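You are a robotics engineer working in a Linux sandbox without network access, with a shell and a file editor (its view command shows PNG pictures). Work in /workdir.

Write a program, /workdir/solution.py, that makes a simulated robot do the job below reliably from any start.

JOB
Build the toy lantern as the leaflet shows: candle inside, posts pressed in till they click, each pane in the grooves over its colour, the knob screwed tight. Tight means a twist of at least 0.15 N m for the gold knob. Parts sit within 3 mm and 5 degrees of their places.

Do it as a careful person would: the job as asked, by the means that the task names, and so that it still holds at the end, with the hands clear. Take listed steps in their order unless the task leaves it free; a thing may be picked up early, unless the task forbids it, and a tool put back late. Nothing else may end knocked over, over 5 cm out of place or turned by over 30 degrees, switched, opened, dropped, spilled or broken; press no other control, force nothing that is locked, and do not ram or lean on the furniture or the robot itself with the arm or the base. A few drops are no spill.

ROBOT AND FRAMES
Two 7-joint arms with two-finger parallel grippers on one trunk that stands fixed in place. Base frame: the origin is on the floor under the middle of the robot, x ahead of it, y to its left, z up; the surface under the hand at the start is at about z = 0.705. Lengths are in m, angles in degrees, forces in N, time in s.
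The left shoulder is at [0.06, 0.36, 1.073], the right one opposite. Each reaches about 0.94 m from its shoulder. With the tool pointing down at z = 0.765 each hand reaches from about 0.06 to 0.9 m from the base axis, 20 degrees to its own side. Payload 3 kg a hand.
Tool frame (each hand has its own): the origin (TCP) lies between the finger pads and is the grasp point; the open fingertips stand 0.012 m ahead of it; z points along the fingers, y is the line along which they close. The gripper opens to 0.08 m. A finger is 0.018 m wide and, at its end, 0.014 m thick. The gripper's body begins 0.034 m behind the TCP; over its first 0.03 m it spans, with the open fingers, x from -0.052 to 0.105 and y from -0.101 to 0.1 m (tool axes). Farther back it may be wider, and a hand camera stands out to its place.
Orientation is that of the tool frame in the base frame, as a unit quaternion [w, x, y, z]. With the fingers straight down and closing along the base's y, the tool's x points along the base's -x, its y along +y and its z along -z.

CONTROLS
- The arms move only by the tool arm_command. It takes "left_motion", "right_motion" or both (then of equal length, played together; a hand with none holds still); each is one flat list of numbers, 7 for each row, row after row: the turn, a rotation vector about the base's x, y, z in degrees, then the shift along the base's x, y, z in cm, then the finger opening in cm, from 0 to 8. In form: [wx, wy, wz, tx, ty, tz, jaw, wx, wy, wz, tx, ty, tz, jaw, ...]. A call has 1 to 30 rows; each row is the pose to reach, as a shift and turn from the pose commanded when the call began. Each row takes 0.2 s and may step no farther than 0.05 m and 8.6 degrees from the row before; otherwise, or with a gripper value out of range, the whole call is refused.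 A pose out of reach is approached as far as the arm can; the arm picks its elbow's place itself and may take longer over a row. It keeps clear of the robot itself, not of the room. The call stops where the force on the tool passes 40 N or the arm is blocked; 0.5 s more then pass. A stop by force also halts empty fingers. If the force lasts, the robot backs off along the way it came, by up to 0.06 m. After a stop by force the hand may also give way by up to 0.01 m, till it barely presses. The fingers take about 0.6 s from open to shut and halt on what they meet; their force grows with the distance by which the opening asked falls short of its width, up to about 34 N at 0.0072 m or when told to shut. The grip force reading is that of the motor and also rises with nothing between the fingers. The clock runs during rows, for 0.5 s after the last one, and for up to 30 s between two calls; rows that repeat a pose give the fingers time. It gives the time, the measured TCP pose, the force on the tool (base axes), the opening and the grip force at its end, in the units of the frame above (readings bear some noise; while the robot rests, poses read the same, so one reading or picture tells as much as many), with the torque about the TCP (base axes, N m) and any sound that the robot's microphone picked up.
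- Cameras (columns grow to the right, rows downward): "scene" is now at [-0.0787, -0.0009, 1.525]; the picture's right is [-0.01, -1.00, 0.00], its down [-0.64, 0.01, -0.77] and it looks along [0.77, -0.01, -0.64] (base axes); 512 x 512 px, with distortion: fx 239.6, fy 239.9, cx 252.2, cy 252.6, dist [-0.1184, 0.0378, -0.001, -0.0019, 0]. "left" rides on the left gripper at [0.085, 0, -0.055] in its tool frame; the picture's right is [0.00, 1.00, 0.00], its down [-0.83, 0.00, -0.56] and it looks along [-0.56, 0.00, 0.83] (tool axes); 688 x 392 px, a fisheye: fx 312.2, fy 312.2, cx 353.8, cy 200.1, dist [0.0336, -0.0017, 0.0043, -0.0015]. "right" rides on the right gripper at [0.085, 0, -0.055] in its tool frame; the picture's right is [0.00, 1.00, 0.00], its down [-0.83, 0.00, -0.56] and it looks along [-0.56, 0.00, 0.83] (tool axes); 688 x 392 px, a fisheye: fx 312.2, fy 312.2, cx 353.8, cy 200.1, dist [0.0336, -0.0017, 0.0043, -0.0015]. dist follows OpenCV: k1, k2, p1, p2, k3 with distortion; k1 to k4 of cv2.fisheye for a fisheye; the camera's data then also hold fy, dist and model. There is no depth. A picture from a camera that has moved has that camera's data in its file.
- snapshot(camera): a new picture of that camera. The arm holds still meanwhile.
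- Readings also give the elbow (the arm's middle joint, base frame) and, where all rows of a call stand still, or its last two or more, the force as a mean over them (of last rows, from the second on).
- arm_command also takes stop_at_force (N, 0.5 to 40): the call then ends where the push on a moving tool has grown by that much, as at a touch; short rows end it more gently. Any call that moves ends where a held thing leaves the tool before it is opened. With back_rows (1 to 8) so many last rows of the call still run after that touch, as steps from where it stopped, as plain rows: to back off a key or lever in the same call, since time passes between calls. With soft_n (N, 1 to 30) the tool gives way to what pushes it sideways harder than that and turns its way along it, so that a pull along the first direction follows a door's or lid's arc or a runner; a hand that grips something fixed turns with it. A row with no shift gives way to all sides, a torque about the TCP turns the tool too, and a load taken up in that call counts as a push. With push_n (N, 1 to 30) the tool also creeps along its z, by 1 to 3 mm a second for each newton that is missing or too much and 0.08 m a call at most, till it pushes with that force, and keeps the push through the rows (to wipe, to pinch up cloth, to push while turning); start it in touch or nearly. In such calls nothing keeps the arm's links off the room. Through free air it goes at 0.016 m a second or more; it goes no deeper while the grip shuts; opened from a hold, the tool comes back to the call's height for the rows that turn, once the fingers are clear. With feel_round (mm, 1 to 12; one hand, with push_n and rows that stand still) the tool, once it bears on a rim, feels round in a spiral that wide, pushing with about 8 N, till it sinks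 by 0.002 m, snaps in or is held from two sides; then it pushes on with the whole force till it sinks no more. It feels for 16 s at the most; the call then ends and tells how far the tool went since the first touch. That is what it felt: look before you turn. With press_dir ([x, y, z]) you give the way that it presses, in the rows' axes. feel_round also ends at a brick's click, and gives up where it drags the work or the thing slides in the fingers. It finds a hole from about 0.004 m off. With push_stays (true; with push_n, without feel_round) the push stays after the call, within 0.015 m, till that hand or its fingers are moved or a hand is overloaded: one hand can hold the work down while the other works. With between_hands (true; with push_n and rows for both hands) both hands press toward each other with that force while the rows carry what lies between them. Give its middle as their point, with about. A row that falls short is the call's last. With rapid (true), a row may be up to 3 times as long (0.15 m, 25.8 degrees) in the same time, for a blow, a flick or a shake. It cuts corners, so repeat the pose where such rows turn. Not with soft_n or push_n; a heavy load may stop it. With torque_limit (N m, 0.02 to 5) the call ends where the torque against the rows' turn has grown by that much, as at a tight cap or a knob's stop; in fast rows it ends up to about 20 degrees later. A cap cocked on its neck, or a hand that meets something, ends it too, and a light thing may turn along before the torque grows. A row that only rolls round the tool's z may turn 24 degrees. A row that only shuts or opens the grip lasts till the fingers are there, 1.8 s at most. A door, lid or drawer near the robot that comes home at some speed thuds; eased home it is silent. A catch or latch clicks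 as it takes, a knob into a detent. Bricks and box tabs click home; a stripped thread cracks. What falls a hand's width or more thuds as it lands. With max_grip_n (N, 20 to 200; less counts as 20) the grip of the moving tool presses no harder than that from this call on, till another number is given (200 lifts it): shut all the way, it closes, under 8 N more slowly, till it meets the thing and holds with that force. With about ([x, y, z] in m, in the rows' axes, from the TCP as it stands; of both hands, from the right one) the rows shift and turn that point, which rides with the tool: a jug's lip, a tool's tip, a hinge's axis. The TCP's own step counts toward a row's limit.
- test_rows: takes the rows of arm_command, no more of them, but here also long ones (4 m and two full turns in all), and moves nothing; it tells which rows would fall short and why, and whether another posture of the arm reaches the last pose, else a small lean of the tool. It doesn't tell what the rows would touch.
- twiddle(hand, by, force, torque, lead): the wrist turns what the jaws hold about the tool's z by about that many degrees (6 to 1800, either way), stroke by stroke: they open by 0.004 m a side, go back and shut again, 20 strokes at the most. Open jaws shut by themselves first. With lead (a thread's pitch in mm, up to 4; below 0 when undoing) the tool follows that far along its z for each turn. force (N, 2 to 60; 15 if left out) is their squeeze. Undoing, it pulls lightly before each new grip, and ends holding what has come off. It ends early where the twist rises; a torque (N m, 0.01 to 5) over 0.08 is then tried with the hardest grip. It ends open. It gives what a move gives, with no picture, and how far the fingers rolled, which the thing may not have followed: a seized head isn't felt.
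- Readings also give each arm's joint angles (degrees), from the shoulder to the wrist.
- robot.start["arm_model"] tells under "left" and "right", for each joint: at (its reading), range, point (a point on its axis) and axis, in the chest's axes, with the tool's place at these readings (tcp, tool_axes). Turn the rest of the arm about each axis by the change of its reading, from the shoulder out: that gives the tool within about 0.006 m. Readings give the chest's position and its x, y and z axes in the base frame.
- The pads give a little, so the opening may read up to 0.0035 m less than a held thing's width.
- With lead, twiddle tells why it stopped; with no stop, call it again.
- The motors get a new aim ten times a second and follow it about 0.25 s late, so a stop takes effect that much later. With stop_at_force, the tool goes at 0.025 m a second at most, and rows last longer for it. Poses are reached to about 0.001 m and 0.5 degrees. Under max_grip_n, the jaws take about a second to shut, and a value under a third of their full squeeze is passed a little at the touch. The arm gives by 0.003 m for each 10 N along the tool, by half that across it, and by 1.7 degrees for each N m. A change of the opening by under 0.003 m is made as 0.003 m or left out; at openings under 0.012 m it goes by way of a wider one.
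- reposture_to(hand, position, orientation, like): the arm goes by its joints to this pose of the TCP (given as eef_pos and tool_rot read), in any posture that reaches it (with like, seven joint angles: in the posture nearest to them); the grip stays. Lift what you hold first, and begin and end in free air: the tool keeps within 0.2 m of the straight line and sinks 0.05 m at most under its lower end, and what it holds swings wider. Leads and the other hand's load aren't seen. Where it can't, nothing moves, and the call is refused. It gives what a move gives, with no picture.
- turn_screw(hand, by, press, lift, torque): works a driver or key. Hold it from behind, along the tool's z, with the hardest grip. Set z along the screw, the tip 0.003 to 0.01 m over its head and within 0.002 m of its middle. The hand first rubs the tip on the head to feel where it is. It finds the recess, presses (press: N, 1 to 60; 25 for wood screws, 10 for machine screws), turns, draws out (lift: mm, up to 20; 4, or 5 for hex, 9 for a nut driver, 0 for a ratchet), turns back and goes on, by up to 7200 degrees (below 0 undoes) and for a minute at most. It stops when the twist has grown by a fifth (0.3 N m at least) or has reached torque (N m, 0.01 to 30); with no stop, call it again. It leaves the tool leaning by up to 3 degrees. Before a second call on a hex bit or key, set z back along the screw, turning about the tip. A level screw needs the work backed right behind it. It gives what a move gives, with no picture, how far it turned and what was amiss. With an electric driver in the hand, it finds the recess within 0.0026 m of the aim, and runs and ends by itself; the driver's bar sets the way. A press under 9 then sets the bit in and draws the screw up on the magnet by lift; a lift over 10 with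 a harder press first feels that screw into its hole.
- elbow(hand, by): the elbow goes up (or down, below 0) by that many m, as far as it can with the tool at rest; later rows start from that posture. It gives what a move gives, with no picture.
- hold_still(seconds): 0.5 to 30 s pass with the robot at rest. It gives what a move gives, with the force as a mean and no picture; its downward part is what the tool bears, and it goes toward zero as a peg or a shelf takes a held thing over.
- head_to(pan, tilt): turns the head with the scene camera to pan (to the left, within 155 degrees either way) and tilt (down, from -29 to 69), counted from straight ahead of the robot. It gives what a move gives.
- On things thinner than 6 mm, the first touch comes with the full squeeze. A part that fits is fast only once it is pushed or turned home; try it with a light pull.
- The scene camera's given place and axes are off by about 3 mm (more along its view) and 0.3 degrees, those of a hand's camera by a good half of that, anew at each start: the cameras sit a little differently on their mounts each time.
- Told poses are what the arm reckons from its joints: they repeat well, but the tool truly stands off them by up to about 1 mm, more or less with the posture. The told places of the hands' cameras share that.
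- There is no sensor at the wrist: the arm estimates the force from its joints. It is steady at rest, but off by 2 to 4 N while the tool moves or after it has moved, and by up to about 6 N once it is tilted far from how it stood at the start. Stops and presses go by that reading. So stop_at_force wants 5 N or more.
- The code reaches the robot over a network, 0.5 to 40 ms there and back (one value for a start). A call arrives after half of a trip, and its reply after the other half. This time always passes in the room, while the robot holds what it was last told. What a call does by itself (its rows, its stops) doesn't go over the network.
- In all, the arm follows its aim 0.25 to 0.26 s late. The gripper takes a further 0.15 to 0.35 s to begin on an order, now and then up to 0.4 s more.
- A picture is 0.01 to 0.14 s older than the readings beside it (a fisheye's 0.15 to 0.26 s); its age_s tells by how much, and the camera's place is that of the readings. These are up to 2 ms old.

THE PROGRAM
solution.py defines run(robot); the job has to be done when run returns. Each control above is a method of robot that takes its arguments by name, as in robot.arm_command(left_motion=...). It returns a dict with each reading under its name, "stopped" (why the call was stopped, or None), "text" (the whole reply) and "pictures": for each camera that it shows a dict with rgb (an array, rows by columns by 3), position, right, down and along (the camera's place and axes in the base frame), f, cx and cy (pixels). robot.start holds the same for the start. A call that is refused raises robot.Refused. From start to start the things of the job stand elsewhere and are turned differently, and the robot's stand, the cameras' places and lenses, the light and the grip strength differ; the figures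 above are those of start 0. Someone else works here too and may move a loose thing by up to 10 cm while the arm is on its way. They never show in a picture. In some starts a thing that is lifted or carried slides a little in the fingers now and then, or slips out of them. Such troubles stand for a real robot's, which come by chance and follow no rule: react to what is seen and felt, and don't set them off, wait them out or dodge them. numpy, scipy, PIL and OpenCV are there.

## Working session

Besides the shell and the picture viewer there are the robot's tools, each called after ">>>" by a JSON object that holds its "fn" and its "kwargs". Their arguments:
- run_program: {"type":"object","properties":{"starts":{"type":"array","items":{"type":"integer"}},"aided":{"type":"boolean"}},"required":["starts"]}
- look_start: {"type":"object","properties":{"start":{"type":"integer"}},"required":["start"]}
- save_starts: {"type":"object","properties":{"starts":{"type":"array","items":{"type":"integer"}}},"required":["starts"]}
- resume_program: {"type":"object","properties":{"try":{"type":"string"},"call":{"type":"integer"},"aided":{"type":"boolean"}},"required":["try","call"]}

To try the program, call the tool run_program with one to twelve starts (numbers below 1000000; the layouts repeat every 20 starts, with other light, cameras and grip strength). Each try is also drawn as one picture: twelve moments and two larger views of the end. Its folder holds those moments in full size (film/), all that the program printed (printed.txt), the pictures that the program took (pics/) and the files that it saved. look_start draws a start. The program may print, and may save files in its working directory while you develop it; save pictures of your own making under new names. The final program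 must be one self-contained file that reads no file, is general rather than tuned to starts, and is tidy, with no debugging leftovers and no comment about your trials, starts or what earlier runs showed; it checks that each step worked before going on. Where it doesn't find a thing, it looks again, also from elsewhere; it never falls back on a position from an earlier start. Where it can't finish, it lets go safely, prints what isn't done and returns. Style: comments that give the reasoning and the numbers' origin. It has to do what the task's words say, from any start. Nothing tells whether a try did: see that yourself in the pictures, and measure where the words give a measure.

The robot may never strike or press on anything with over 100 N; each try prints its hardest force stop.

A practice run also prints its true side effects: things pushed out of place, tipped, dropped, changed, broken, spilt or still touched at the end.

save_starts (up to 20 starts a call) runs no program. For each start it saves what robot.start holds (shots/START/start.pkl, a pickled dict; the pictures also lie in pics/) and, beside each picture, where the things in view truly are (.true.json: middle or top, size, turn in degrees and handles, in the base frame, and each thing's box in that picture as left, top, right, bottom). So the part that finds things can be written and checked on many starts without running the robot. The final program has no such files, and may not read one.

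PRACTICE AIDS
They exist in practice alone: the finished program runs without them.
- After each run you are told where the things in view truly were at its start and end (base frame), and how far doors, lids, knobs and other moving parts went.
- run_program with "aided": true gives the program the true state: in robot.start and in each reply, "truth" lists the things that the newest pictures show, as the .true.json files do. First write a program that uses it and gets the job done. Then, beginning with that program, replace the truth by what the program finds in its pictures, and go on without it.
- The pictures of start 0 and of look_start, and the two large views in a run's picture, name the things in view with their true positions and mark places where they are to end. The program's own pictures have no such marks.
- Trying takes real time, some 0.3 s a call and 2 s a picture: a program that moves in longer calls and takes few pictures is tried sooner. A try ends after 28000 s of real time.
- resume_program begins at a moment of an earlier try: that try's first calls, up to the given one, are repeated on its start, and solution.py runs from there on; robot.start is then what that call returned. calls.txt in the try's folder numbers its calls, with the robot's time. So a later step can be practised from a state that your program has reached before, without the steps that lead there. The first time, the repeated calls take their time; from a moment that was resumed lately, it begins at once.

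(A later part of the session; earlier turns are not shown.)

```bash
cd /workdir; sed -n 1,620p src/e_job.py
```

```text
# ---------------------------------------------------------------- the job

SURVEY = ((0.46, 0.12), (0.66, 0.12), (0.66, 0.42), (0.46, 0.42))  # mirrored for the right hand
SURVEY_Z = 1.02  # over the leaflet, the tallest thing within reach
PITCH, TURNS = 1.25 * MM, 6  # the knob's thread: 7.5 mm from where it takes to the seat
TIGHT = 0.15  # N m, as the job asks
SCREW_GRASP = 16 * MM  # high on the knob: fingertips that slide down past its lower edge can catch there
SETTLE = 3  # rows at rest before a picture, which is up to 0.26 s older than the readings
HAND_OVER = 400  # the trouble of passing a part from hand to hand: as much as a lean of 35 degrees
LOW_ELBOW = 1.10  # at about shoulder height the elbow has swung far out, and goes on to sink to the table
SLIDE = 31 * MM  # room kept under a carried part, which may slide down the pads this far before it drops


class Job:
    def __init__(self, robot):
        self.hands = [Hand(robot, "left"), Hand(robot, "right")]
        self.scene = Scene()
        self.turned = 0  # how far the knob has run down its thread, in degrees
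        # A push keeps the light lantern from turning along with the knob (each newton is good for
        # 0.02 N m) but takes from the pads' hold on it, so each try at tightening has another.
        self.pushes = itertools.cycle((12, 9.5, 14))

    # ------------------------------------------------------------ getting about

    def cruise(self, hand, tool):
        """The TCP's height at which the hand, turned like this, and its part clear everything."""
        depth = 18 * MM - (hand_points(0.08, 0.08) @ tool[2, :3]).min()
        if hand.holds:
            points = carry(hand.grip, hand.holds.kind.points)
            depth = max(depth, SLIDE + 5 * MM - (points @ tool[2, :3]).min())
        return self.scene.top() + depth

    def fly(self, hand, target, rest=0):
        """Up, across and down, if the arm can. Tells whether it got there."""
        z = max(self.cruise(hand, hand.now), self.cruise(hand, target))
        corners = [at_height(each, z) for each in (hand.now, target) if each[2, 3] < z - MM]
        return hand.reaches(*corners, target) and hand.go(*corners, target, rest=rest)

    def park(self, hand, aside=0.42, height=SURVEY_Z):
        """Take the hand to its own side. An arm that is stuck, or whose elbow has sagged, goes by its joints."""
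        spot = tool_at([0.46, aside * hand.side, height], 0, 15)
        if not self.fly(hand, spot) or hand.elbow[2] < LOW_ELBOW:
            hand.go(at_height(hand.now, height))
            hand.reposture(spot)
        return alike(hand.now, spot, 0.02)

    def travel(self, hand, target, rest=SETTLE):
        """Fly to the target with the other hand out of the way."""
        other = self.hands[hand is self.hands[0]]
        aside = max(0.42, target[1, 3] * other.side + 0.32)
        clear = other.holds or (other.now[1, 3] * other.side > aside - 0.04 and other.now[2, 3] > SURVEY_Z - 0.03)
        if not clear and not self.park(other, aside):
            raise FellShort(other)
        if hand.elbow[2] > LOW_ELBOW and self.fly(hand, target, rest):
            return
        if not (self.park(hand) and self.fly(hand, target, rest)):  # the way may be open from there
            hand.avoid(target)
            raise FellShort(hand)

    # ------------------------------------------------------------ looking

    def pictures(self, hand, tools):
        """A view from each of these poses that the hand can reach."""
        views = []
        for tool in tools:
            with contextlib.suppress(FellShort):
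                self.travel(hand, tool)
                views.append(hand.look())
        return views

    def survey(self, attempt=0):
        """Pictures of the whole table by every empty hand, as (hand, view), each attempt from other places."""
        ahead, aside = ((0, 0), (-0.04, -0.16), (0.06, -0.08))[attempt % 3]
        views = []
        for hand in sorted(self.hands[::-1], key=lambda each: not each.holds):
            if hand.holds:
                self.park(hand)
            else:
                hand.jaw = 0.08
                tools = [tool_at([x + ahead, (y + aside) * hand.side, SURVEY_Z], 0, 15) for x, y in SURVEY]
                views += [(hand, view) for view in self.pictures(hand, tools)]
        return views

    def find_lantern(self):
        """Survey the table, from other places if need be, till the lantern is found."""
        for attempt in range(3):
            views = self.survey(attempt)
            if self.scene.find_lantern([view for _, view in views]):
                return views
        raise GiveUp("the lantern's base is not to be seen")

    def look_again(self, attempt=0):
        views = [view for _, view in self.survey(attempt)]
        self.scene.find_lantern(views)
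        self.scene.find_parts(views)

    def begin(self):
        """Find the base, measure on it how each camera sits, then find the parts."""
        views = self.find_lantern()
        for hand in self.hands[::-1]:
            for _ in range(3):
                close = self.pictures(hand, [tool_at(self.scene.base[:3, 3] + 0.14 * UP, yaw * hand.side)
                                             for yaw in (0, 45, -45)])
                base, share = calibrate(hand, close, self.scene.base) if len(close) > 1 else (None, 0)
                if share > 0.7:
                    self.scene.base = base
                    break
                hand.mount = np.zeros(6)
                views = self.find_lantern()
            else:
                raise GiveUp("the cameras could not be checked on the base")
        for hand, view in views:
            view.set_mount(hand.mount)
        views = [view for _, view in views]
        for attempt in (1, 2, None):
            if self.scene.find_parts(views) or attempt is None:
                break
            views += [view for _, view in self.survey(attempt)]
        self.scene.find_leaflet(views)
        self.scene.remember(views)

    def see_lantern(self, view, shape, shift, others=()):
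        """Update the lantern's pose from a picture. Tells whether it is there."""
        scene = self.scene
        guess = pose([*scene.base[:2, 3], BASE_Z], turn(z=yaw_of(scene.base)))
        base, share = fit(shape, guess, [view], (shift, shift, 1, 0.1, 0.1, shift / 2),
                          (12, 6, 3, 2) if shift > 2 else (4, 2), others)
        if share > 0.45:  # it stands on the table: a fit that rises further has followed a roof that is off its pins
            scene.base = at_height(base, min(base[2, 3], BASE_Z + 1.5 * MM))
        return share > 0.45

    def see_grip(self, hand, view):
        """Check how the part lies in the fingers, held upright: its weight may have drawn it down the pads."""
        part, others = hand.holds.part, self.scene.near(hand.now)
        frame = pose(view.tool[:3, 3], turn(z=hand.yaw(view.tool)))  # y along the closing line, z up
        shape = moved(part.kind.shape, inverse(frame) @ view.tool @ hand.grip)
        if part.kind is POST:  # its top, close under the gripper's body, is needed to tell how it has swung
            del view.hand[0]
        if part.kind in PANES:  # seen edge on, it shows only how it leans sideways
            found, _ = fit(shape, frame, [view], (0.3, 0.2, 0.4, 0.3, 0.2, 0.5), (4, 2), others)
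        else:
            spread = np.array([1.2, 0.4, 1, 0.3, 0.5, part.kind.period > 0])
            found, share = fit(shape, frame, [view], spread, (6, 3, 2), others)
            swings = part.kind is POST or not part.upright()  # one is long, the other was carried askew
            spread += [3 * swings, 0, 5, 0, 5 * swings, 0]
            slid, slid_share = fit(shape, frame, [view], spread, (24, 12, 6, 3, 2), others)
            if slid_share > share + 0.04:
                found = slid
        hand.grip = inverse(view.tool) @ found @ inverse(frame) @ view.tool @ hand.grip

    # ------------------------------------------------------------ picking

    def fetch(self, kind, place):
        """Take a part of this kind out of its rack or off the table, and return the hand that holds it."""
        misses = 0
        for attempt in range(12):
            parts = [part for part in self.scene.loose if part.kind is kind]
            hand, grasp = self.choose_grasp(parts, place)
            planned = grasp and grasp.tool()
            with contextlib.suppress(FellShort):  # the next choice avoids that pose
                if parts and (not grasp or misses == 2):
                    print(f"There is no room to grip the {kind.name}: it is drawn clear.")
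                    misses = 0
                    self.drag_clear(parts[attempt % len(parts)], place)
                elif grasp and self.sight(hand, grasp):
                    if not alike(planned, grasp.tool(), 12 * MM, 10) or \
                            trouble(hand, grasp.tool(), grasp, self.scene.relief(grasp.part)) >= TOO_MUCH:
                        continue  # it stands otherwise than it seemed to from afar
                    if not self.grip(hand, grasp):
                        misses += 1
                    elif holder := self.lift(hand, place):
                        return holder
                print(f"Looking for the {kind.name} again.")
                self.look_again(attempt)
        raise GiveUp(f"no {kind.name} could be found and picked up")

    def lift(self, hand, place):
        """Raise the part just gripped. Returns the hand that then holds it upright, or None if it was put back."""
        self.scene.loose.remove(hand.holds.part)
        hand.rise(24 * MM)
        holder = self.hand_on(hand, place) if hand.holds.handed_on else hand
        if not holder:
            self.put_back(hand)
        return holder

    def drag_clear(self, part, place):
        """Press on a part that the fingers can't get round, and draw it to where they can."""
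        scene = self.scene
        relief = scene.relief(part)
        presses = [Press(part, yaw) for yaw in range(0, 360, 30)]
        cost, hand, press = min(((trouble(hand, press.tool(), press, relief) + hand.intruding(press.tool()), hand, press)
                                 for hand in self.hands for press in presses), key=lambda each: each[0])
        if cost >= TOO_MUCH or not self.sight(hand, press):
            return
        scene.loose.remove(part)
        ways = relief.open_ways(part.cloud(), carry(press.tool(), hand_points(press.width, press.opening)))
        # Between the trays' corners there is surely table; beyond them may be its edge, or the toys.
        spot = press.tool()[:2, 3]
        known = np.array([spot, *(corner[:2] for piece, at in sum(scene.trays.values(), []) for corner in carry(at, piece.points))])
        ends = [part.drawn_by(way, relief) for way in ways
                if np.all((known.min(axis=0) - MM < spot + way[:2]) & (spot + way[:2] < known.max(axis=0) + MM))]
        if ends:
            _, grasp = self.choose_grasp(ends, place)
            end, start = grasp.part if grasp else ends[len(ends) // 2], hand.now[2, 3]
            hand.sink(shifted(press.tool(), -5 * MM * UP))
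            hand.drag(((end.place - part.place) @ part.kind.middle)[:3, 3] * [1, 1, 0])
            hand.go(at_height(hand.now, start), step=8 * MM)

    def choose_seat(self, hand, grasp, grip, place, relief):
        """Of the part's turns that look alike in its place, the one easiest for the hand, after its trouble."""
        kind = grasp.kind
        liked = hand.middle + 110 if kind is KNOB else None  # with room for a first stroke
        seats = [place @ pose(rotation=turn(z=yaw)) for yaw in range(0, 360, kind.period or 15)]
        tools = [shifted(self.scene.base @ each @ inverse(grip), kind.short * UP) for each in seats]
        return min(((trouble(hand, tool, grasp, relief, liked), each) for tool, each in zip(tools, seats)),
                   key=lambda each: each[0])

    def choose_grasp(self, parts, place):
        """The empty hand and its grasp on one of the parts that are easiest, both where that is and where it goes.

        Both are None if there is no room for the fingers round any of the parts."""
        at_lantern, seat_trouble = self.scene.relief(), {}
        busy = [(box(None, *each), hand.now) for hand in self.hands if hand.holds for each in hand_boxes(hand.width, hand.width)]
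        choices = [(TOO_MUCH, None, None)]
        for part in parts:
            relief = self.scene.relief(part, busy)
            for hand, grasp in itertools.product([hand for hand in self.hands if not hand.holds], part.grasps()):
                tool, key = grasp.tool(), (hand, part.upright(), grasp.lean, grasp.height)
                if key not in seat_trouble:
                    seat_trouble[key] = HAND_OVER if grasp.handed_on else \
                        self.choose_seat(hand, grasp, inverse(tool) @ part.place, place, at_lantern)[0]
                choices.append((trouble(hand, tool, grasp, relief) + hand.intruding(tool) + seat_trouble[key]
                                + HAND_OVER * grasp.shallow, hand, grasp))
        return min(choices, key=lambda each: each[0])[1:]

    def sight(self, hand, grasp):
        """Look at the part from aside, then from just over it till two looks agree. False if it is gone."""
        part, kind, tool = grasp.part, grasp.kind, grasp.tool()
        hand.jaw = grasp.opening
        if not (kind is POST and part.upright()):  # a standing post shows its turn best face on
            tool = pose(tool[:3, 3], turn(z=np.copysign(35, hand.middle - hand.yaw(tool))) @ tool[:3, :3])
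        self.travel(hand, hand.eased(backed(tool, self.cruise(hand, tool) + 15 * MM)))
        views = []
        for _ in range(4):
            before, others = part.place, self.scene.near(part.place, but=part)
            views = [*views[-1:], hand.look()]
            found, _ = refine(kind, before, views, others)
            if fit(kind.shape, found, views[-1:], slack(kind, 0.7, 1, on_floor(kind, found)), (3, 2), others)[1] < 0.5:
                return False
            part.place = found
            if len(views) > 1 and alike(before, found, 5.5 * MM, 6):
                return True
            over = drawn(grasp.tool(), part.heights().max() + 27 * MM)  # fingertips clear of it
            above = at_height(over, max(hand.now[2, 3], over[2, 3]))
            if not (hand.reaches(above, over, grasp.tool()) and hand.go(above) and hand.sink(over, 12, rest=SETTLE)):
                hand.avoid(over)
                raise FellShort(hand)
        return False

    def grip(self, hand, grasp):
        """Sink onto the part under the hand and shut the fingers. False if they miss it."""
        tool, start = grasp.tool(), hand.now[2, 3]
        hand.go(drawn(tool, start - 5 * MM), rest=1)
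        # With little to take hold of, the fingers go on till they touch the table or a rim.
        hand.sink(drawn(tool, tool[2, 3] - 5 * MM * (grasp.by_edges or grasp.shallow)), 8, rest=1)
< truncated lines 268-326 >
...  self.let_go(hand)
        self.scene.loose.append(part)

    def let_go(self, hand):
        """Open in two steps, so as not to flick the part, and draw the fingers off it."""
        grasp, hand.holds = hand.holds, None
        hand.set_jaw(min(hand.width + 5 * MM, 0.08))
        hand.set_jaw(grasp.opening)
        hand.rise(max(grasp.kind.top - grasp.kind.grasp, 0) + 22 * MM, rest=SETTLE)

    # ------------------------------------------------------------ putting in

    def aim(self, hand, place):
        """Bring the part over its seat, measuring the lantern and the grip on the way.

        Returns the tool's pose with the part seated, or None if it can't get there as it is held."""
        kind, scene = hand.holds.kind, self.scene
        broad = kind is ROOF  # it hides what lies under it, so it is held aside at first
        for _ in range(5):
            cost, chosen = self.choose_seat(hand, hand.holds, hand.grip, place, scene.relief())
            if cost == np.inf:
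                break

            def seated():
                return scene.base @ chosen @ inverse(hand.grip)

            high = backed(seated(), self.cruise(hand, seated()))
            aside = high[:3, 1] * np.sign(-high[:3, 1] @ hand.outward(high))
            views = self.pictures(hand, [hand.eased(shifted(high, 0.16 * broad * aside))])
            if not views:
                hand.avoid(high)
                continue
            self.see_grip(hand, views[0])
            if not self.see_lantern(views[0], scene.lantern, 6, hand.load()):
                self.find_lantern()
                continue
            hover = shifted(seated(), (kind.entry + SLIDE) * UP)
            above = at_height(hover, max(hover[2, 3], hand.now[2, 3]))
            if not (hand.reaches(above, seated()) and hand.go(above, hover, rest=SETTLE)):
                hand.avoid(hover)
                continue
            view = hand.look()
            self.see_grip(hand, view)
            if broad or self.see_lantern(view, scene.lantern, 2, hand.load()):
                return seated()
        return None

    def enter(self, hand, seated):
        """Start the part into its hole or grooves or onto the rod, feeling for it if it is blocked."""
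        kind, rim = hand.holds.kind, seated[2, 3] + hand.holds.kind.entry
        hand.clicked, self.turned = False, 0
        over = at_height(seated, rim + 2.5 * MM)
        # The joints settle up to 0.5 mm off, so the aim is mended just over the rim.
        free = hand.sink(over, 8, rest=2) and (apart(hand.now, over) < 0.4 * MM or hand.sink(over, rest=2))
        if free:
            hand.sink(at_height(seated, rim - min(kind.entry + 3 * MM, 14 * MM)))
        touch = hand.now[2, 3]
        if touch > rim + 6 * MM:  # it has slid in the fingers, and feeling round would only twist it there
            return False
        # The knob's thread stops it 3.5 mm down the rod, too little to tell without feeling round.
        entered = max(rim - {KNOB: 2, POST: 6}.get(kind, 3) * MM, touch - 2.8 * MM)
        if (touch > entered or kind is KNOB) and not hand.clicked:
            hand.play([hand.now] * 3, push_n=8, feel_round=3)
        return hand.clicked or hand.now[2, 3] <= entered

    def press_home(self, hand, seated):
        """Take a part that has entered the rest of the way down. Tells whether it may be let go."""
        kind = hand.holds.kind
        if kind is KNOB:
            self.start_thread(hand, seated)
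            return True
        end = seated[2, 3] + (kind.short or -3 * MM)
        if hand.now[2, 3] > end + 5 * MM and not hand.clicked:
            hand.sink(at_height(hand.now, end), 8)
        if kind is POST:
            for force in (12, 20, 30):
                if not hand.clicked:
                    hand.play([hand.now] * 8, push_n=force)
            return hand.clicked
        if hand.now[2, 3] > end + 5 * MM:
            hand.play([hand.now] * 10, push_n=10)
        return kind not in PANES or hand.now[2, 3] < end + kind.entry / 2  # else it may have missed a groove

    def holds_fast(self, hand, seated):
        """Draw the part back by 6 mm. If the lantern comes along with a post, or the roof with the knob,
        the part is in after all and is set down again."""
        kind, scene = hand.holds.kind, self.scene
        if kind is KNOB:
            self.start_thread(hand, seated)
        start = hand.now
        hand.unload()
        hand.go(shifted(start, 6 * MM * UP), step=4 * MM, rest=SETTLE)
        if kind not in (POST, KNOB):
            return False
        shape = scene.lantern if kind is POST else moved(ROOF.shape, seat(0, 0, 100))
        found, share = fit(shape, shifted(scene.base, 3 * MM * UP), [hand.look()], (2, 2, 4, 1, 1, 15), others=hand.load())
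        if (found @ inverse(scene.base) @ start)[2, 3] - start[2, 3] < 3 * MM and share > 0.4:
            return False
        hand.sink(shifted(start, -2 * MM * UP))
        return True

    def put_in(self, hand, place):
        """Some tries at getting the part home. If it won't go, it is put back to be taken anew.

        A post's foot finds its socket only from within its bevel, 1.5 mm. Farther off it sticks and the post
        swings between the pads, so the later tries aim a little farther from the camera, and nearer.
        A pane has one try: it is seen edge on, so that a swing can't be measured and mended."""
        for aside in {POST: (0, 1.5, -1.5), RED_PANE: (0,), YELLOW_PANE: (0,)}.get(hand.holds.kind, (0, 0)):
            seated = self.aim(hand, place)
            if seated is None:
                hand.avoid(hand.holds.tool(), 0.01)
                break
            seated = shifted(seated, aside * MM * np.cross(seated[:3, 1], UP))
            if (self.enter(hand, seated) and self.press_home(hand, seated)) or self.holds_fast(hand, seated):
                return True
        self.put_back(hand)
        return False

    def take_again(self, kind, place):
        """Grip, with the tool upright, a part that stands at this place in the lantern but isn't home."""
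        scene = self.scene
        part, relief = Part(kind, scene.base @ place), scene.relief()
        hand, grasp = min(((hand, grasp) for hand in self.hands for grasp in part.grasps() if grasp.lean == 0),
                          key=lambda each: trouble(each[0], each[1].tool(), each[1], relief))
        hand.jaw = grasp.opening
        self.travel(hand, at_height(grasp.tool(), part.heights().max() + 32 * MM))
        self.see_lantern(hand.look(), scene.lantern + moved(kind.shape, place), 3)
        part.place = scene.base @ place
        if not self.grip(hand, grasp):
            raise Slipped(hand)
        return hand

    # ------------------------------------------------------------ the knob

    def start_thread(self, hand, seated):
        """Centre the knob on the rod and give it a first 40 degrees."""
        hand.go(at_height(seated, hand.now[2, 3]), push_n=6)
        self.turned -= hand.roll(-40, 8, push_n=6)

    def screw(self, hand):
        """Run the knob down its thread in strokes of the wrist, and tighten it. Tells whether it is tight."""
        seated = np.array([*hand.now[:2, 3], BASE_Z + STEPS[-1][1][2, 3] + SCREW_GRASP])
        hand.twists.clear()  # their zero drifts with the arm's posture
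        while (free := TURNS * 360 - 25 - self.turned) > 5:
            if hand.stroke() < 35:
                self.regrip(hand, seated)
            self.turned += max(-hand.roll(-min(hand.stroke(), free), push_n=6), 5)
        while len(hand.twists) < 30:  # too few to tell that zero
            self.regrip(hand, seated)
        tight = self.tighten(hand, seated, np.median(hand.twists), next(self.pushes))
        hand.play([pose(hand.now[:3, 3], turn(z=3) @ hand.now[:3, :3])] * 6, push_n=6)  # take the strain off
        hand.unload()
        return tight

    def regrip(self, hand, seated):
        """Open, turn the wrist back as far as it goes and take the knob again."""
        middle = seated + max(TURNS - self.turned / 360, 0) * PITCH * UP
        hand.unload()
        knob, hand.holds = hand.holds, None
        hand.set_jaw(knob.opening)
        hand.go(tool_at(middle + 3 * MM * UP, hand.yaw(hand.now)))
        hand.roll(hand.middle + SWING - hand.yaw(hand.now))
        hand.go(tool_at(middle, hand.middle + SWING))
        hand.holds = knob
        hand.set_jaw(0)

    def tighten(self, hand, seated, zero, push):
        """Turn on in steps of 15 degrees till the knob resists, then of 2. Tells whether it held against TIGHT.

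        Each move shifts the twist's reading by chance, by some 0.085 N m, so the mean of eight or more
        must pass TIGHT by twice its own scatter. After 30 small steps the pads or the lantern are only
        slipping, which would walk the knob out of the fingers."""
        twists = []
        while self.turned < (TURNS + 2.5) * 360 and len(twists) < 30:
            if hand.now[2, 3] < seated[2] - 2 * MM or (hand.stroke() < 80 and not twists):  # the pads have slid down
                if twists:
                    break
                self.regrip(hand, seated)
            step = 2 if twists else 15
            hand.play([pose(hand.now[:3, 3], turn(z=-step * share) @ hand.now[:3, :3]) for share in (0.5, 1, 1)], push_n=push)
            self.turned += step
            twists.append(hand.twists[-1] - zero)
            if np.mean(twists) < 0.6 * TIGHT:  # it still runs freely
                twists = []
            if self.turned > TURNS * 360 + 35 and \
                    any(np.mean(twists[-n:]) > TIGHT + 2 * 0.085 / n ** 0.5 for n in range(8, len(twists) + 1)):
                return True
        return False

    # ------------------------------------------------------------ checking

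    def inspect(self, hand, kind, place):
        """How high the part stands over its seat, or None if it isn't there, seen from up to three sides."""
        scene = self.scene
        seat_now = scene.base @ place
        x, y = (seat_now - scene.base)[:2, 3]
        # A pane has been seen edge on so far: it is looked at from across the lantern.
        yaws = np.degrees(np.arctan2(y, x)) + np.array([-40, 40]) if kind in PANES else hand.middle + np.array([0, 90])
        height = max(seat_now[2, 3] + kind.top + 42 * MM, self.cruise(hand, tool_at(UP, 0)))
        liked = (hand.yaw(hand.now) + hand.middle) / 2
        tools = sorted((tool_at([*seat_now[:2, 3], height], yaw) for yaw in yaws), key=lambda each: abs(hand.yaw(each) - liked))
        for tool in [None] * bool(kind not in PANES and apart(hand.now, seat_now) < 30 * MM) + tools:
            for view in [hand.look()] if tool is None else self.pictures(hand, [tool]):
                self.see_lantern(view, scene.lantern + moved(kind.shape, place), 3)
                want, fits = scene.base @ place, []
                for gap in np.arange(0, kind.entry + MM, 7 * MM):
                    if not fits or fits[0][1] < 0.8:
                        fits.append(fit(kind.shape, shifted(want, gap * UP), [view], (0.5, 0.5, 3, 0.3, 0.3, 0.3),
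                                        others=scene.near(want)))
                found, share = max(fits, key=lambda each: each[1] + 0.1 * (each is fits[0]))
                if share > 0.5 and apart(found, want) < 3 * MM:
                    return found[2, 3] - want[2, 3]
        return 0.0 if kind is POST and hand.clicked else None  # the click tells enough

    def trace(self, hand, kind, place):
        """How high the part that the hand let go or lost stands over its seat, or None if it is elsewhere."""
        scene = self.scene
        near = apart(hand.now, scene.base @ place) < 30 * MM  # else it can't have dropped into its place
        gap = self.inspect(hand, kind, place) if near else None
        if gap is None:
            print(f"The {kind.name} is not seen in its place: looking for it.")
            self.look_again()
            if near and scene.lacks(kind):  # it may be the lantern that has shifted
                gap = self.inspect(hand, kind, place)
        return gap

    def work_on(self, hand, place, gap, spiral):
        """Press or screw on a part that was taken again so high over its seat. Tells whether that ended well."""
        if hand.holds.kind is KNOB:
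            self.turned = min(self.turned, (TURNS + 1.5 - gap / PITCH) * 360)  # the gap is known to 1.5 turns
            return self.screw(hand)
        hand.clicked = False
        hand.play([hand.now] * 3, push_n=10, feel_round=spiral)
        self.press_home(hand, self.scene.base @ place @ inverse(hand.grip))
        hand.unload()
        return True

    def build_in(self, kind, place):
        """Fetch a part of this kind, put it into its place and work on it, till it is seen to sit there."""
        gap, spirals = None, [3, 6, 9]
        for _ in range(9):
            try:
                if gap is None:
                    hand = self.fetch(kind, place)
                    if not self.put_in(hand, place):
                        continue
                    # A leaning hand can't screw: it lets go, and the knob is taken again.
                    done = kind is not KNOB or (tilt_of(hand.now) > 178 and self.screw(hand))
                else:
                    hand = self.take_again(kind, shifted(place, max(gap, 0) * UP))
                    done = self.work_on(hand, place, gap, spirals.pop(0))
                self.let_go(hand)
            except Slipped as slip:
                print(f"The {kind.name} slipped out of the fingers.")
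                hand, done = slip.args[0], kind not in (POST, KNOB)
                hand.clicked = False
                hand.set_jaw(min(kind.width + 18 * MM, 0.08))
            gap = self.trace(hand, kind, place)
            if gap is not None and done and gap < 2.5 * MM:
                self.scene.add(kind, place)
                return
            if gap is not None and (not spirals or (kind is KNOB and done)):
                break
        if gap is None:
            raise GiveUp(f"the {kind.name} doesn't stay in the fingers or won't go into its place")
        raise GiveUp(f"the {kind.name} is in its place, but " + ("won't go home" if done else "doesn't prove tight"))

    def build(self):
        self.begin()
        while self.scene.todo:
            self.build_in(*self.scene.next_step())

    def clear_away(self):
        """Put down what is still held, and take both hands away."""
        for hand in self.hands:
            with contextlib.suppress(FellShort, Slipped):
                if hand.holds:
                    self.put_back(hand)
            self.park(hand)


def run(robot):
    job = Job(robot)
    try:
        job.build()
        print("The lantern is built and its knob is tight.")
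    except (GiveUp, robot.Refused) as reason:
        missing = ", ".join(kind.name for kind, _ in job.scene.todo)
        print(f"Not finished: {reason}. Not built in: {missing}.")
    job.clear_away()
```

```bash
cd /workdir; sed -n 262,330p src/e_job.py
```

```text
    def grip(self, hand, grasp):
        """Sink onto the part under the hand and shut the fingers. False if they miss it."""
        tool, start = grasp.tool(), hand.now[2, 3]
        hand.go(drawn(tool, start - 5 * MM), rest=1)
        # With little to take hold of, the fingers go on till they touch the table or a rim.
        hand.sink(drawn(tool, tool[2, 3] - 5 * MM * (grasp.by_edges or grasp.shallow)), 8, rest=1)
        if hand.now[2, 3] < tool[2, 3] + 3 * MM:
            hand.set_jaw(0)
        if hand.jaw > 0 or abs(hand.width - grasp.width) > 3 * MM:
            hand.set_jaw(grasp.opening)
            hand.go(drawn(hand.now, start), step=0.01)
            hand.avoid(tool, 0.01)
            return False
        # The pads centre the part between them and turn its flats their way.
        held = inverse(hand.now) @ grasp.part.place
        nominal = inverse(tool) @ grasp.part.place
        swing = turn_of(held[:3, :3] @ nominal[:3, :3].T)[1]
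        slide = (held @ inverse(nominal))[:3, 3] * [1, 0, 1]
        hand.holds, hand.grip = grasp, pose(slide, turn(y=swing)) @ nominal
        return True

    def hand_on(self, giver, place):
        """Hold a toppled part upright before the robot, and take it from above with the other hand.

        Returns that hand, or None if it didn't get the part."""
        kind, toppled = giver.holds.kind, giver.holds.part
        if giver.grip[0, 2] > 0:  # a pane's end that is nearer the camera becomes its foot
            giver.grip, toppled.place = upended(kind, giver.grip), upended(kind, toppled.place)
        level = pose([0.55, 0, 0], giver.grip[:3, :3].T)  # both arms reach there with room at their joints
        level = pose(level[:3, 3], turn(z=-110 * giver.side - giver.yaw(level)) @ level[:3, :3])
        with contextlib.suppress(FellShort):
            self.travel(giver, at_height(level, self.cruise(giver, level)))
            part = Part(kind, giver.now @ giver.grip)
            taker, grasp = self.choose_grasp([part], place)
            if not grasp:
                return None
            taker.jaw = grasp.opening
            over = at_height(grasp.tool(), part.heights().max() + 32 * MM)
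            aside = pose(over[:3, 3] + 30 * MM * UP, turn(z=-30 * taker.side * (kind in PANES)) @ over[:3, :3])
            self.park(taker, height=aside[2, 3])
            views = self.pictures(taker, [aside, over])
            # The giver's pads hold it square, but it may have swung or slid between them.
            closing = np.abs(giver.grip[1, :3])
            part.place, share = fit(kind.shape, part.place, views, (*(3 - 2 * closing), *(0.3 + 2.7 * closing)),
                                    others=placed(fingers(giver.width), giver.now))
            if len(views) == 2 and share > 0.4 and self.grip(taker, grasp):
                opening, giver.holds = giver.holds.opening, None
                giver.set_jaw(opening)
                giver.go(giver.now @ pose(-0.08 * UP), step=0.02)
                spot = (toppled.place @ kind.middle)[:2, 3]  # free now, should it have to be put back
                part.place = pose([*spot, TABLE_Z - kind.points[:, 2].min()], part.place[:3, :3])
                return taker
            taker.rise(0.06)
        return None

    def put_back(self, hand):
        """Set the part down where it was taken, so that it stands straight again."""
        part = hand.holds.part
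        print(f"The {part.kind.name} is put back.")
        self.travel(hand, shifted(part.place @ inverse(hand.grip), (SLIDE + 20 * MM) * UP))
        if part.kind is POST and part.upright():  # its hole in the rack has to be found like a socket
            self.see_grip(hand, hand.look())
            self.enter(hand, part.place @ inverse(hand.grip))
        hand.sink(shifted(part.place @ inverse(hand.grip), -2 * MM * UP), 8)
        self.let_go(hand)
        self.scene.loose.append(part)

    def let_go(self, hand):
        """Open in two steps, so as not to flick the part, and draw the fingers off it."""
```

```bash
cd /workdir; cat src/d_scene.py
```

```text
# ---------------------------------------------------------------- what stands where

class Part:
    """A loose part, standing or as it has fallen."""

    def __init__(self, kind, place):
        self.kind, self.place = kind, place

    def upright(self):
        return tilt_of(self.place) < 8  # a pane leans by up to 4 degrees in its rack

    def heights(self):
        return carry(self.place, self.kind.points)[:, 2]

    def cloud(self):
        """Points throughout its first piece."""
        return carry(self.place, self.kind.cloud)

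    def overlaps(self, things):
        """Whether more of it lies within these pieces, given as (piece, pose), than a rough fit accounts for."""
        gaps = [piece.distance(carry(inverse(place), self.cloud())) for piece, place in things]
        return np.mean(np.min(gaps, axis=0) < 0) > 0.08

    def drawn_by(self, way, relief):
        """The part after it was drawn this way. A pane that lay aslant levels out where its middle is borne."""
        end = Part(self.kind, shifted(self.place, way))
        if self.kind in PANES and tilt_of(self.place) > 60 and (floor := relief.bearing(end.cloud())):
            end.place = laid_flat(self.kind, end.place, max(floor, self.heights().min()))
        return end

    def grasps(self):
        """Every way of taking it with the tool no more than 50 degrees off the vertical.

        A post or pane that has toppled is taken across its foot, the camera toward that end, and
        handed on to the other hand. A pane has the same print both ways up, so either end will do."""
        kind = self.kind
        heights = (kind.grasp, 27 * MM) if kind is CANDLE else (kind.grasp,)  # the fingertips over a rim or its ring
        leans = range(-30, 31, 15) if self.upright() else range(-60, 61, 5)
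        ways = [(yaw, lean, height) for yaw in range(0, 360, kind.period or 15) for height in heights
                for lean in leans if abs(lean) <= kind.lean]
        if kind in (POST, *PANES):
            across = [(yaw, -lean, height * MM) for yaw in range(0, 360, 90) for lean in (90, 105, 75)
                      for height in (36, 26, 44, 16) if lean > 80 or height < 30]  # out of the other hand's way
            if kind is POST:
                ways += across + [(*way, True) for way in across if way[1] == -90]
            else:
                ways += across + [(yaw, 180 + lean, kind.top - height) for yaw, lean, height in across]
        return [grasp for grasp in (Grasp(self, *way) for way in ways) if tilt_of(self.place @ grasp.on_part) > 130]


class Grasp:
    """A way of holding a part: the tool's turn about the part's axis, its lean against that axis
    (degrees), and the TCP's height on it. A shallow one has only the fingertips on a lying post."""

    def __init__(self, part, yaw, lean, height, shallow=False):
        self.part, self.kind, self.lean, self.height, self.shallow = part, part.kind, lean, height, shallow
        self.handed_on = abs(lean) > 60
        self.by_edges = part.kind in PANES and yaw % 180 == 90
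        self.width = 73 * MM if self.by_edges else part.kind.width
        self.opening = min(self.width + (18 if part.upright() else 10) * MM, 0.08)
        short = 0  # of the part's axis
        if shallow:
            short = 17 * MM  # 4 mm down its side, which is 2 mm over a tray's rim
        elif self.handed_on and part.kind in PANES and not self.by_edges:
            short = 19 * MM  # so that the pane's edge clears the gripper
        self.on_part = tool_at(height * UP + turn(z=yaw)[:, 0] * np.sign(lean) * short, yaw, lean)

    def tool(self):
        """The tool's pose, raised where a fingertip's corner would hang too low."""
        tool = self.part.place @ self.on_part
        if self.part.upright():
            floor, wide = tool[2, 3] - 12 * MM, 0
        else:
            floor, wide = max(self.part.heights().min(), TABLE_Z) + 2 * MM, self.opening / 2 + 14 * MM
        lowest = carry(tool, [(9 * MM * a, wide * b, 12 * MM) for a, b in CORNERS])[:, 2].min()
        return drawn(tool, tool[2, 3] + max(floor - lowest, 0))


class Press:
    """The fingers, upright and at this yaw, set down on the middle of a part."""

    width = opening = 3 * MM  # all but shut: the pads don't bear on each other, and no part fits between

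    def __init__(self, part, yaw):
        self.part, self.kind, self.yaw = part, part.kind, yaw

    def tool(self):
        points, middle = self.part.cloud(), self.part.place @ self.kind.middle
        under = np.linalg.norm(points[:, :2] - middle[:2, 3], axis=1) < 14 * MM  # the fingertips cover so much
        top = self.part.heights().max() if self.part.upright() else points[under, 2].max()
        return tool_at([*middle[:2, 3], top + 12 * MM], self.yaw)


def upended(kind, place):
    """A post's or pane's pose with its ends changed over."""
    return place @ kind.middle @ pose(rotation=turn(y=180)) @ inverse(kind.middle)


def on_floor(kind, place):
    """Whether a part at this pose stands on the table, a tray or its rack."""
    return Part(kind, place).upright() and min(abs(place[2, 3] - z) for z in kind.floors) < 5 * MM


def laid_flat(kind, place, floor):
    """The pose near this one at which the part lies flat on a floor of this height, its y axis up."""
    along = unit(place[:3, 2] * [1, 1, 0])
    middle = pose((place @ kind.middle)[:3, 3], np.column_stack([np.cross(UP, along), UP, along]))
    return at_height(middle, floor + kind.points[:, 1].max()) @ inverse(kind.middle)


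def slack(kind, shift, degrees, standing):
    """A spread for fit. A standing part may be shifted and turned, and a pane leans in its rack;
    one that has dropped may lie anyhow."""
    if standing:
        return shift, shift, 0.5, 2 * (kind in PANES), 0, degrees * (kind.period > 0)
    return shift, shift, shift, degrees, degrees, degrees * (kind.period > 0)


def refine(kind, guess, views, others=()):
    """Fit a part on each floor that it may stand or lie on or, where that fails, free to lift and tilt.

    A post is so slim that its turn may be far off: where it fits badly, other turns are tried.
    One that lies rests on a side."""
    lying = tilt_of(guess) > 60

    def best_of(guesses, spread, reaches):
        best = guess, 0
        for yaw in (0, -30, 30) if kind is POST and not lying else (0,):
            for each in guesses if best[1] < 0.8 else ():
                place, share = fit(kind.shape, each @ pose(rotation=turn(z=yaw)), views, spread, reaches, others)
                if share > best[1] and Part(kind, place).heights().min() > TABLE_Z - 6 * MM:
                    best = place, share
        return best

    if lying:
        resting = best_of([laid_flat(kind, guess, z) for z in FLOORS], (8, 0.5, 8, 0, 8, 0), (12, 6, 3, 2))
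    else:
        resting = best_of([at_height(guess, z) for z in kind.floors if on_floor(kind, guess)],
                          slack(kind, 8, 12, True), (12, 6, 3, 2))
    if resting[1] > (0.8 if kind.period else 0.6):  # glossy round parts fit less well
        return resting
    spread = (8, 8, 8, 8, 8, 1) if kind is POST and lying else slack(kind, 8, 8, False)
    free = best_of([guess, shifted(guess, 15 * MM * UP)], spread, (16, 12, 6, 3, 2))
    return free if free[1] > resting[1] + 0.1 else resting


def stubs_fit(place, views):
    """How strong the edges are where a post at this pose has its bare wooden pin and tenon."""
    total = 0
    for view, piece in itertools.product(views, POST.shape[1:]):
        points, pixels, normal = outline(view, piece, place, 1.0)
        keep = view.within(pixels) & ~view.hidden(carry(place, points), [(POST.shape[0], place)], "black")
        colours = sample(view.rgb, pixels[:, None] + np.array([-1.2, 1.2])[:, None] * normal[:, None])
        total += np.linalg.norm(colours[:, 0] - colours[:, 1], axis=1)[keep].sum()
    return total


def showing(views, shape, place):
    """The views that have most of the shape in sight."""
    corners = carry(place, np.concatenate([piece.points for piece in shape if piece.colour]))
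    return [view for view in views
            if np.mean(view.within(view.project(corners)) & ~view.hidden(corners, ())) > 0.7]


def agreement(kind, place, views, others):
    """How well a part fits in the two views that suit it best.

    A true part fits in every view; the toys and the leaflet's drawings fit in one at most."""
    spread = slack(kind, 4, 6, True) if on_floor(kind, place) else slack(kind, 2, 2, False)
    shares = sorted(fit(kind.shape, place, [view], spread, (6, 3, 2), others)[1]
                    for view in showing(views, kind.shape, place))
    return np.mean([0.4, *shares][-2:])


def confirm(kind, guesses, views, others):
    """The poses that these rough ones lead to, each with how well the part fits there."""
    results = []
    for guess in guesses:
        seen = showing(views, kind.shape, guess)
        if seen:
            place, _ = refine(kind, guess, seen, others)
            if kind is POST and tilt_of(place) > 60:
                place = max(place, upended(kind, place), key=lambda each: stubs_fit(each, seen))
            # The freer a fit was to turn and lift the shape, the better it has to be.
            flat = any(alike(place, laid_flat(kind, place, z), 2 * MM, 1) for z in FLOORS)
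            doubt = 0 if on_floor(kind, place) else 0.04 if flat else 0.1
            results.append((place, agreement(kind, place, seen, others) - doubt))
    return results


def among(kind, place, places):
    return any(alike(place @ kind.middle, other @ kind.middle, 25 * MM) for other in places)


def best_places(kind, results, least):
    """The places that fit better than this, best first, each thing once."""
    places = []
    for place, share in sorted(results, key=lambda each: -each[1]):
        if share > least and not among(kind, place, places):
            places.append(place)
    return places


def pane_kind(place, views):
    """A pane's colour is the one that covers most of it; the other is its print."""
    points = carry(place, MM * np.array([(x, 0, z) for x in range(-33, 34, 6) for z in range(30, 97, 6)]))
    red = sum((sample(view.mask("red"), view.project(points)[None])
               - sample(view.mask("yellow"), view.project(points)[None])).sum()
              for view in showing(views, RED_PANE.shape, place) or views)
    return RED_PANE if red > 0 else YELLOW_PANE


def row_pose(places, along):
    """The pose on the table of a full row of four parts (60 mm apart) along the x or y axis, or None."""
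    if len(places) == 4:
        points = np.array(sorted((place[:2, 3] for place in places), key=lambda point: point[along]))
        if np.allclose(np.linalg.norm(np.diff(points, axis=0), axis=1), 0.06, atol=0.008):
            x, y = points[-1] - points[0]
            return pose([*points.mean(axis=0), TABLE_Z], turn(z=np.degrees(np.arctan2(y, x)) - 90 * along))
    return None


def square_up(posts, earlier):
    """Posts stand square in their rack, 60 mm apart: the row tells their turn better than each alone."""
    for part, old in itertools.product(posts, earlier):
        if apart(part.place, old.place) < 8 * MM:
            part.place = pose(part.place[:3, 3], old.place[:3, :3])
    for one, other in sorted(itertools.combinations(posts, 2), key=lambda two: apart(two[0].place, two[1].place)):
        if abs(wrap(apart(one.place, other.place), 0.06)) < 5 * MM:
            x, y = (one.place - other.place)[:2, 3]
            for part in (one, other):
                part.place = pose(part.place[:3, 3], turn(z=np.degrees(np.arctan2(y, x))))


class Scene:
    """The lantern as far as it is built, the loose parts and the trays."""

    def __init__(self):
        self.base = None
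        self.todo, self.built = list(STEPS), []
        self.lantern = list(BASE.shape)  # in the base's own frame
        self.loose = []
        self.trays, self.leaflet = {}, []
        self.first_views, self.first_parts = [], []  # the table before anything was touched

    def next_step(self):
        """The leaflet's next step. The panes' order is free, so a fallen one waits till the rack is empty."""
        standing = [part.kind for part in self.loose if part.upright()]
        if self.todo[0][0] in PANES:
            return next((step for step in self.todo if step[0] in PANES and step[0] in standing), self.todo[0])
        return self.todo[0]

    def add(self, kind, place):
        self.todo = [step for step in self.todo if step[1] is not place]
        self.built.append((kind, place))
        self.lantern += moved(kind.shape, place)

    def needs(self, kind):
        return sum(each is kind for each, _ in self.todo)

    def lacks(self, kind):
        """Whether fewer loose parts of this kind are known than are still needed."""
        return sum(part.kind is kind for part in self.loose) < self.needs(kind)

    def things(self, but=None):
        """Every piece that stands on the table, as (piece, pose)."""
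        return [*placed(self.lantern, self.base), *sum(self.trays.values(), []),
                *[each for part in self.loose if part is not but for each in placed(part.kind.shape, part.place)]]

    def relief(self, part=None, more=()):
        """The heights round a loose part, without that part, or else round the lantern."""
        return Relief([*self.things(but=part), *self.leaflet, *more], (part.place if part else self.base)[:3, 3])

    def top(self):
        if self.base is None:
            return RACK_Z + POST.top
        return max(carry(place, piece.points)[:, 2].max() for piece, place in self.things())

    def near(self, place, but=None):
        """The pieces close enough to hide a part at this place or to blend with it."""
        return [(piece, at) for piece, at in self.things(but)
                if np.linalg.norm(carry(at, piece.points.mean(axis=0))[:2] - place[:2, 3]) < 0.17]

    def find_lantern(self, views):
        """Look for the lantern all over the table: by its fields, or by its roof once that hides them."""
        roofed = ROOF in [kind for kind, _ in self.built]
        kind = Kind("lantern", moved(ROOF.shape, seat(0, 0, 100)), 90, BASE.floors) if roofed else BASE
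        rotations = [turn(z=yaw) for yaw in range(0, kind.period, 10)]
        best, last = 0.5, [] if self.base is None else [self.base]
        for guess in last + candidates(kind.shape, views, BASE_Z, rotations, 5):
            seen = showing(views, kind.shape, guess)
            if roofed:  # red panes and the round roof blur its outline
                guess, _ = max((fit(kind.shape, guess @ pose(rotation=turn(z=yaw)), seen, (20, 20, 0.5, 0, 0, 15), (30, 20, 12, 6))
                                for yaw in (0, -30, 30)), key=lambda each: each[1])
            # Of the turns that look alike, the one nearest to the last keeps the seats' order.
            yaws = yaw_of(guess) + np.arange(0, 360, kind.period)
            for yaw in sorted(yaws, key=lambda each: abs(wrap(each - sum(map(yaw_of, last))))):
                place, share = fit(self.lantern, pose(guess[:3, 3], turn(z=yaw)), seen, (8, 8, 0.5, 0, 0, 8))
                if share > best + 0.02:
                    best, found = share, place
        if best > 0.5:
            self.base = found
        return best > 0.5

    def fallen_guesses(self, kind, views, standing):
        """Rough poses at which a part of this shape may have come to rest after a fall."""
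        if kind in (ROOF, ROUND_ROOF):  # too broad to topple
            return []
        rotations = [turn(z=yaw) @ turn(x=90) for yaw in range(0, 180 if kind.period else 360, 10)]
        height = TRAY_Z + max(kind.points[:, 1].max(), 10 * MM)  # a pane may as well lie on its rack
        flat = [place @ inverse(kind.middle)
                for place in candidates(moved(kind.shape, inverse(kind.middle)), views, height, rotations, 20)]
        if not kind.period:
            return flat
        known = placed(self.lantern, self.base) + [(kind.shape[0], place) for place in standing]
        stood = [(kind.shape[0], part.place) for part in self.first_parts if part.kind in kind.twins]
        places = tumbled(kind.shape[0], (views, known), (self.first_views, stood), 25)
        places = [min(place, upended(kind, place), key=tilt_of) for place in places]
        if kind is POST:  # most likely it rests on one of its sides
            return flat + [place @ pose(rotation=turn(z=-np.degrees(np.arctan2(*place[2, :2])))) for place in places]
        # A pane on its long edge in the rack differs too little from the one that stood there.
        return flat + places + [place @ pose([-49 * MM, 0, 36.5 * MM], turn(y=90)) for place in standing]

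    def sift(self, kind, guesses, views):
        """The places, with their fit, where these guesses lead to what can be a part.

        A thing that fitted as well before anything was touched, where no part stood, is a toy, a shadow
        or a drawing."""
        first = [part.place for part in self.first_parts if part.kind in kind.twins]
        built = [self.base @ place for each, place in self.built if each in kind.twins]
        # A fallen pane may lie against the square roof, with no edge to be seen between them.
        roof = [(ROOF.shape[0], part.place) for part in self.loose if part.kind is ROOF and kind in PANES]
        solid = placed(self.lantern, self.base) + roof
        return [(place, share) for place, share in confirm(kind, guesses, views, roof)
                if share > 0.5 and not among(kind, place, built) and not Part(kind, place).overlaps(solid)
                and (among(kind, place, first) or agreement(kind, place, self.first_views, roof) < share - 0.1)]

    def find_kind(self, kind, views):
        """As many parts of this shape as are still needed. Fallen ones are sought where too few are seen to stand."""
        count = sum(map(self.needs, kind.twins))
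        rotations = [turn(z=yaw) for yaw in range(0, max(kind.period, 1), 10)]
        results = self.sift(kind, candidates(kind.shape, views, np.mean(kind.floors), rotations, 20), views)
        standing = best_places(kind, results, 0)
        if self.first_views and len(best_places(kind, results, 0.85)) < count:
            results += self.sift(kind, self.fallen_guesses(kind, views, standing), views)
        places = best_places(kind, results, 0.62 if kind.period else 0.72)  # a circle is easily matched
        if count == 4 and not self.first_views:  # four in a row are in their rack, even if one is hard to see
            along, tray_shape = (1, POST_TRAY) if kind is POST else (0, PANE_TRAY)
            rows = [four for four in itertools.combinations(standing, 4) if row_pose(four, along) is not None]
            if rows:
                places, self.trays[along] = rows[0], placed(tray_shape, row_pose(rows[0], along))
        parts = [Part(pane_kind(place, views) if kind in PANES else kind, place) for place in places]
        return [part for twin in kind.twins for part in [each for each in parts if each.kind is twin][:self.needs(twin)]]

    def racked_posts(self):
        return [part for part in self.loose if part.kind is POST and on_floor(POST, part.place)]

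    def find_parts(self, views):
        """Look for all parts that are not built in yet. Tells whether they and both trays are found."""
        earlier = self.racked_posts()
        kinds = dict.fromkeys(kind.twins[0] for kind, _ in self.todo)
        self.loose = [part for kind in kinds for part in self.find_kind(kind, views)]
        square_up(self.racked_posts(), earlier)
        return len(self.trays) == 2 and not any(self.lacks(kind) for kind, _ in self.todo)

    def find_leaflet(self, views):
        """Look for the leaflet behind the posts, so that the hands can keep clear of it."""
        guesses = [pose([part.place[0, 3] + 0.14, part.place[1, 3], TABLE_Z], turn(z=yaw))
                   for part in self.racked_posts() for yaw in (-10, 0, 10)]
        place, share = max((fit(LEAFLET, guess, views, (40, 40, 0, 0, 0, 10), (30, 20, 12, 6, 3)) for guess in guesses),
                           key=lambda each: each[1], default=(None, 0))
        self.leaflet = placed(LEAFLET, place) if share > 0.25 else []

    def remember(self, views):
        """Keep how the untouched table looks, to tell later what has changed."""
        self.first_views, self.first_parts = views, [Part(part.kind, part.place) for part in self.loose]
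```

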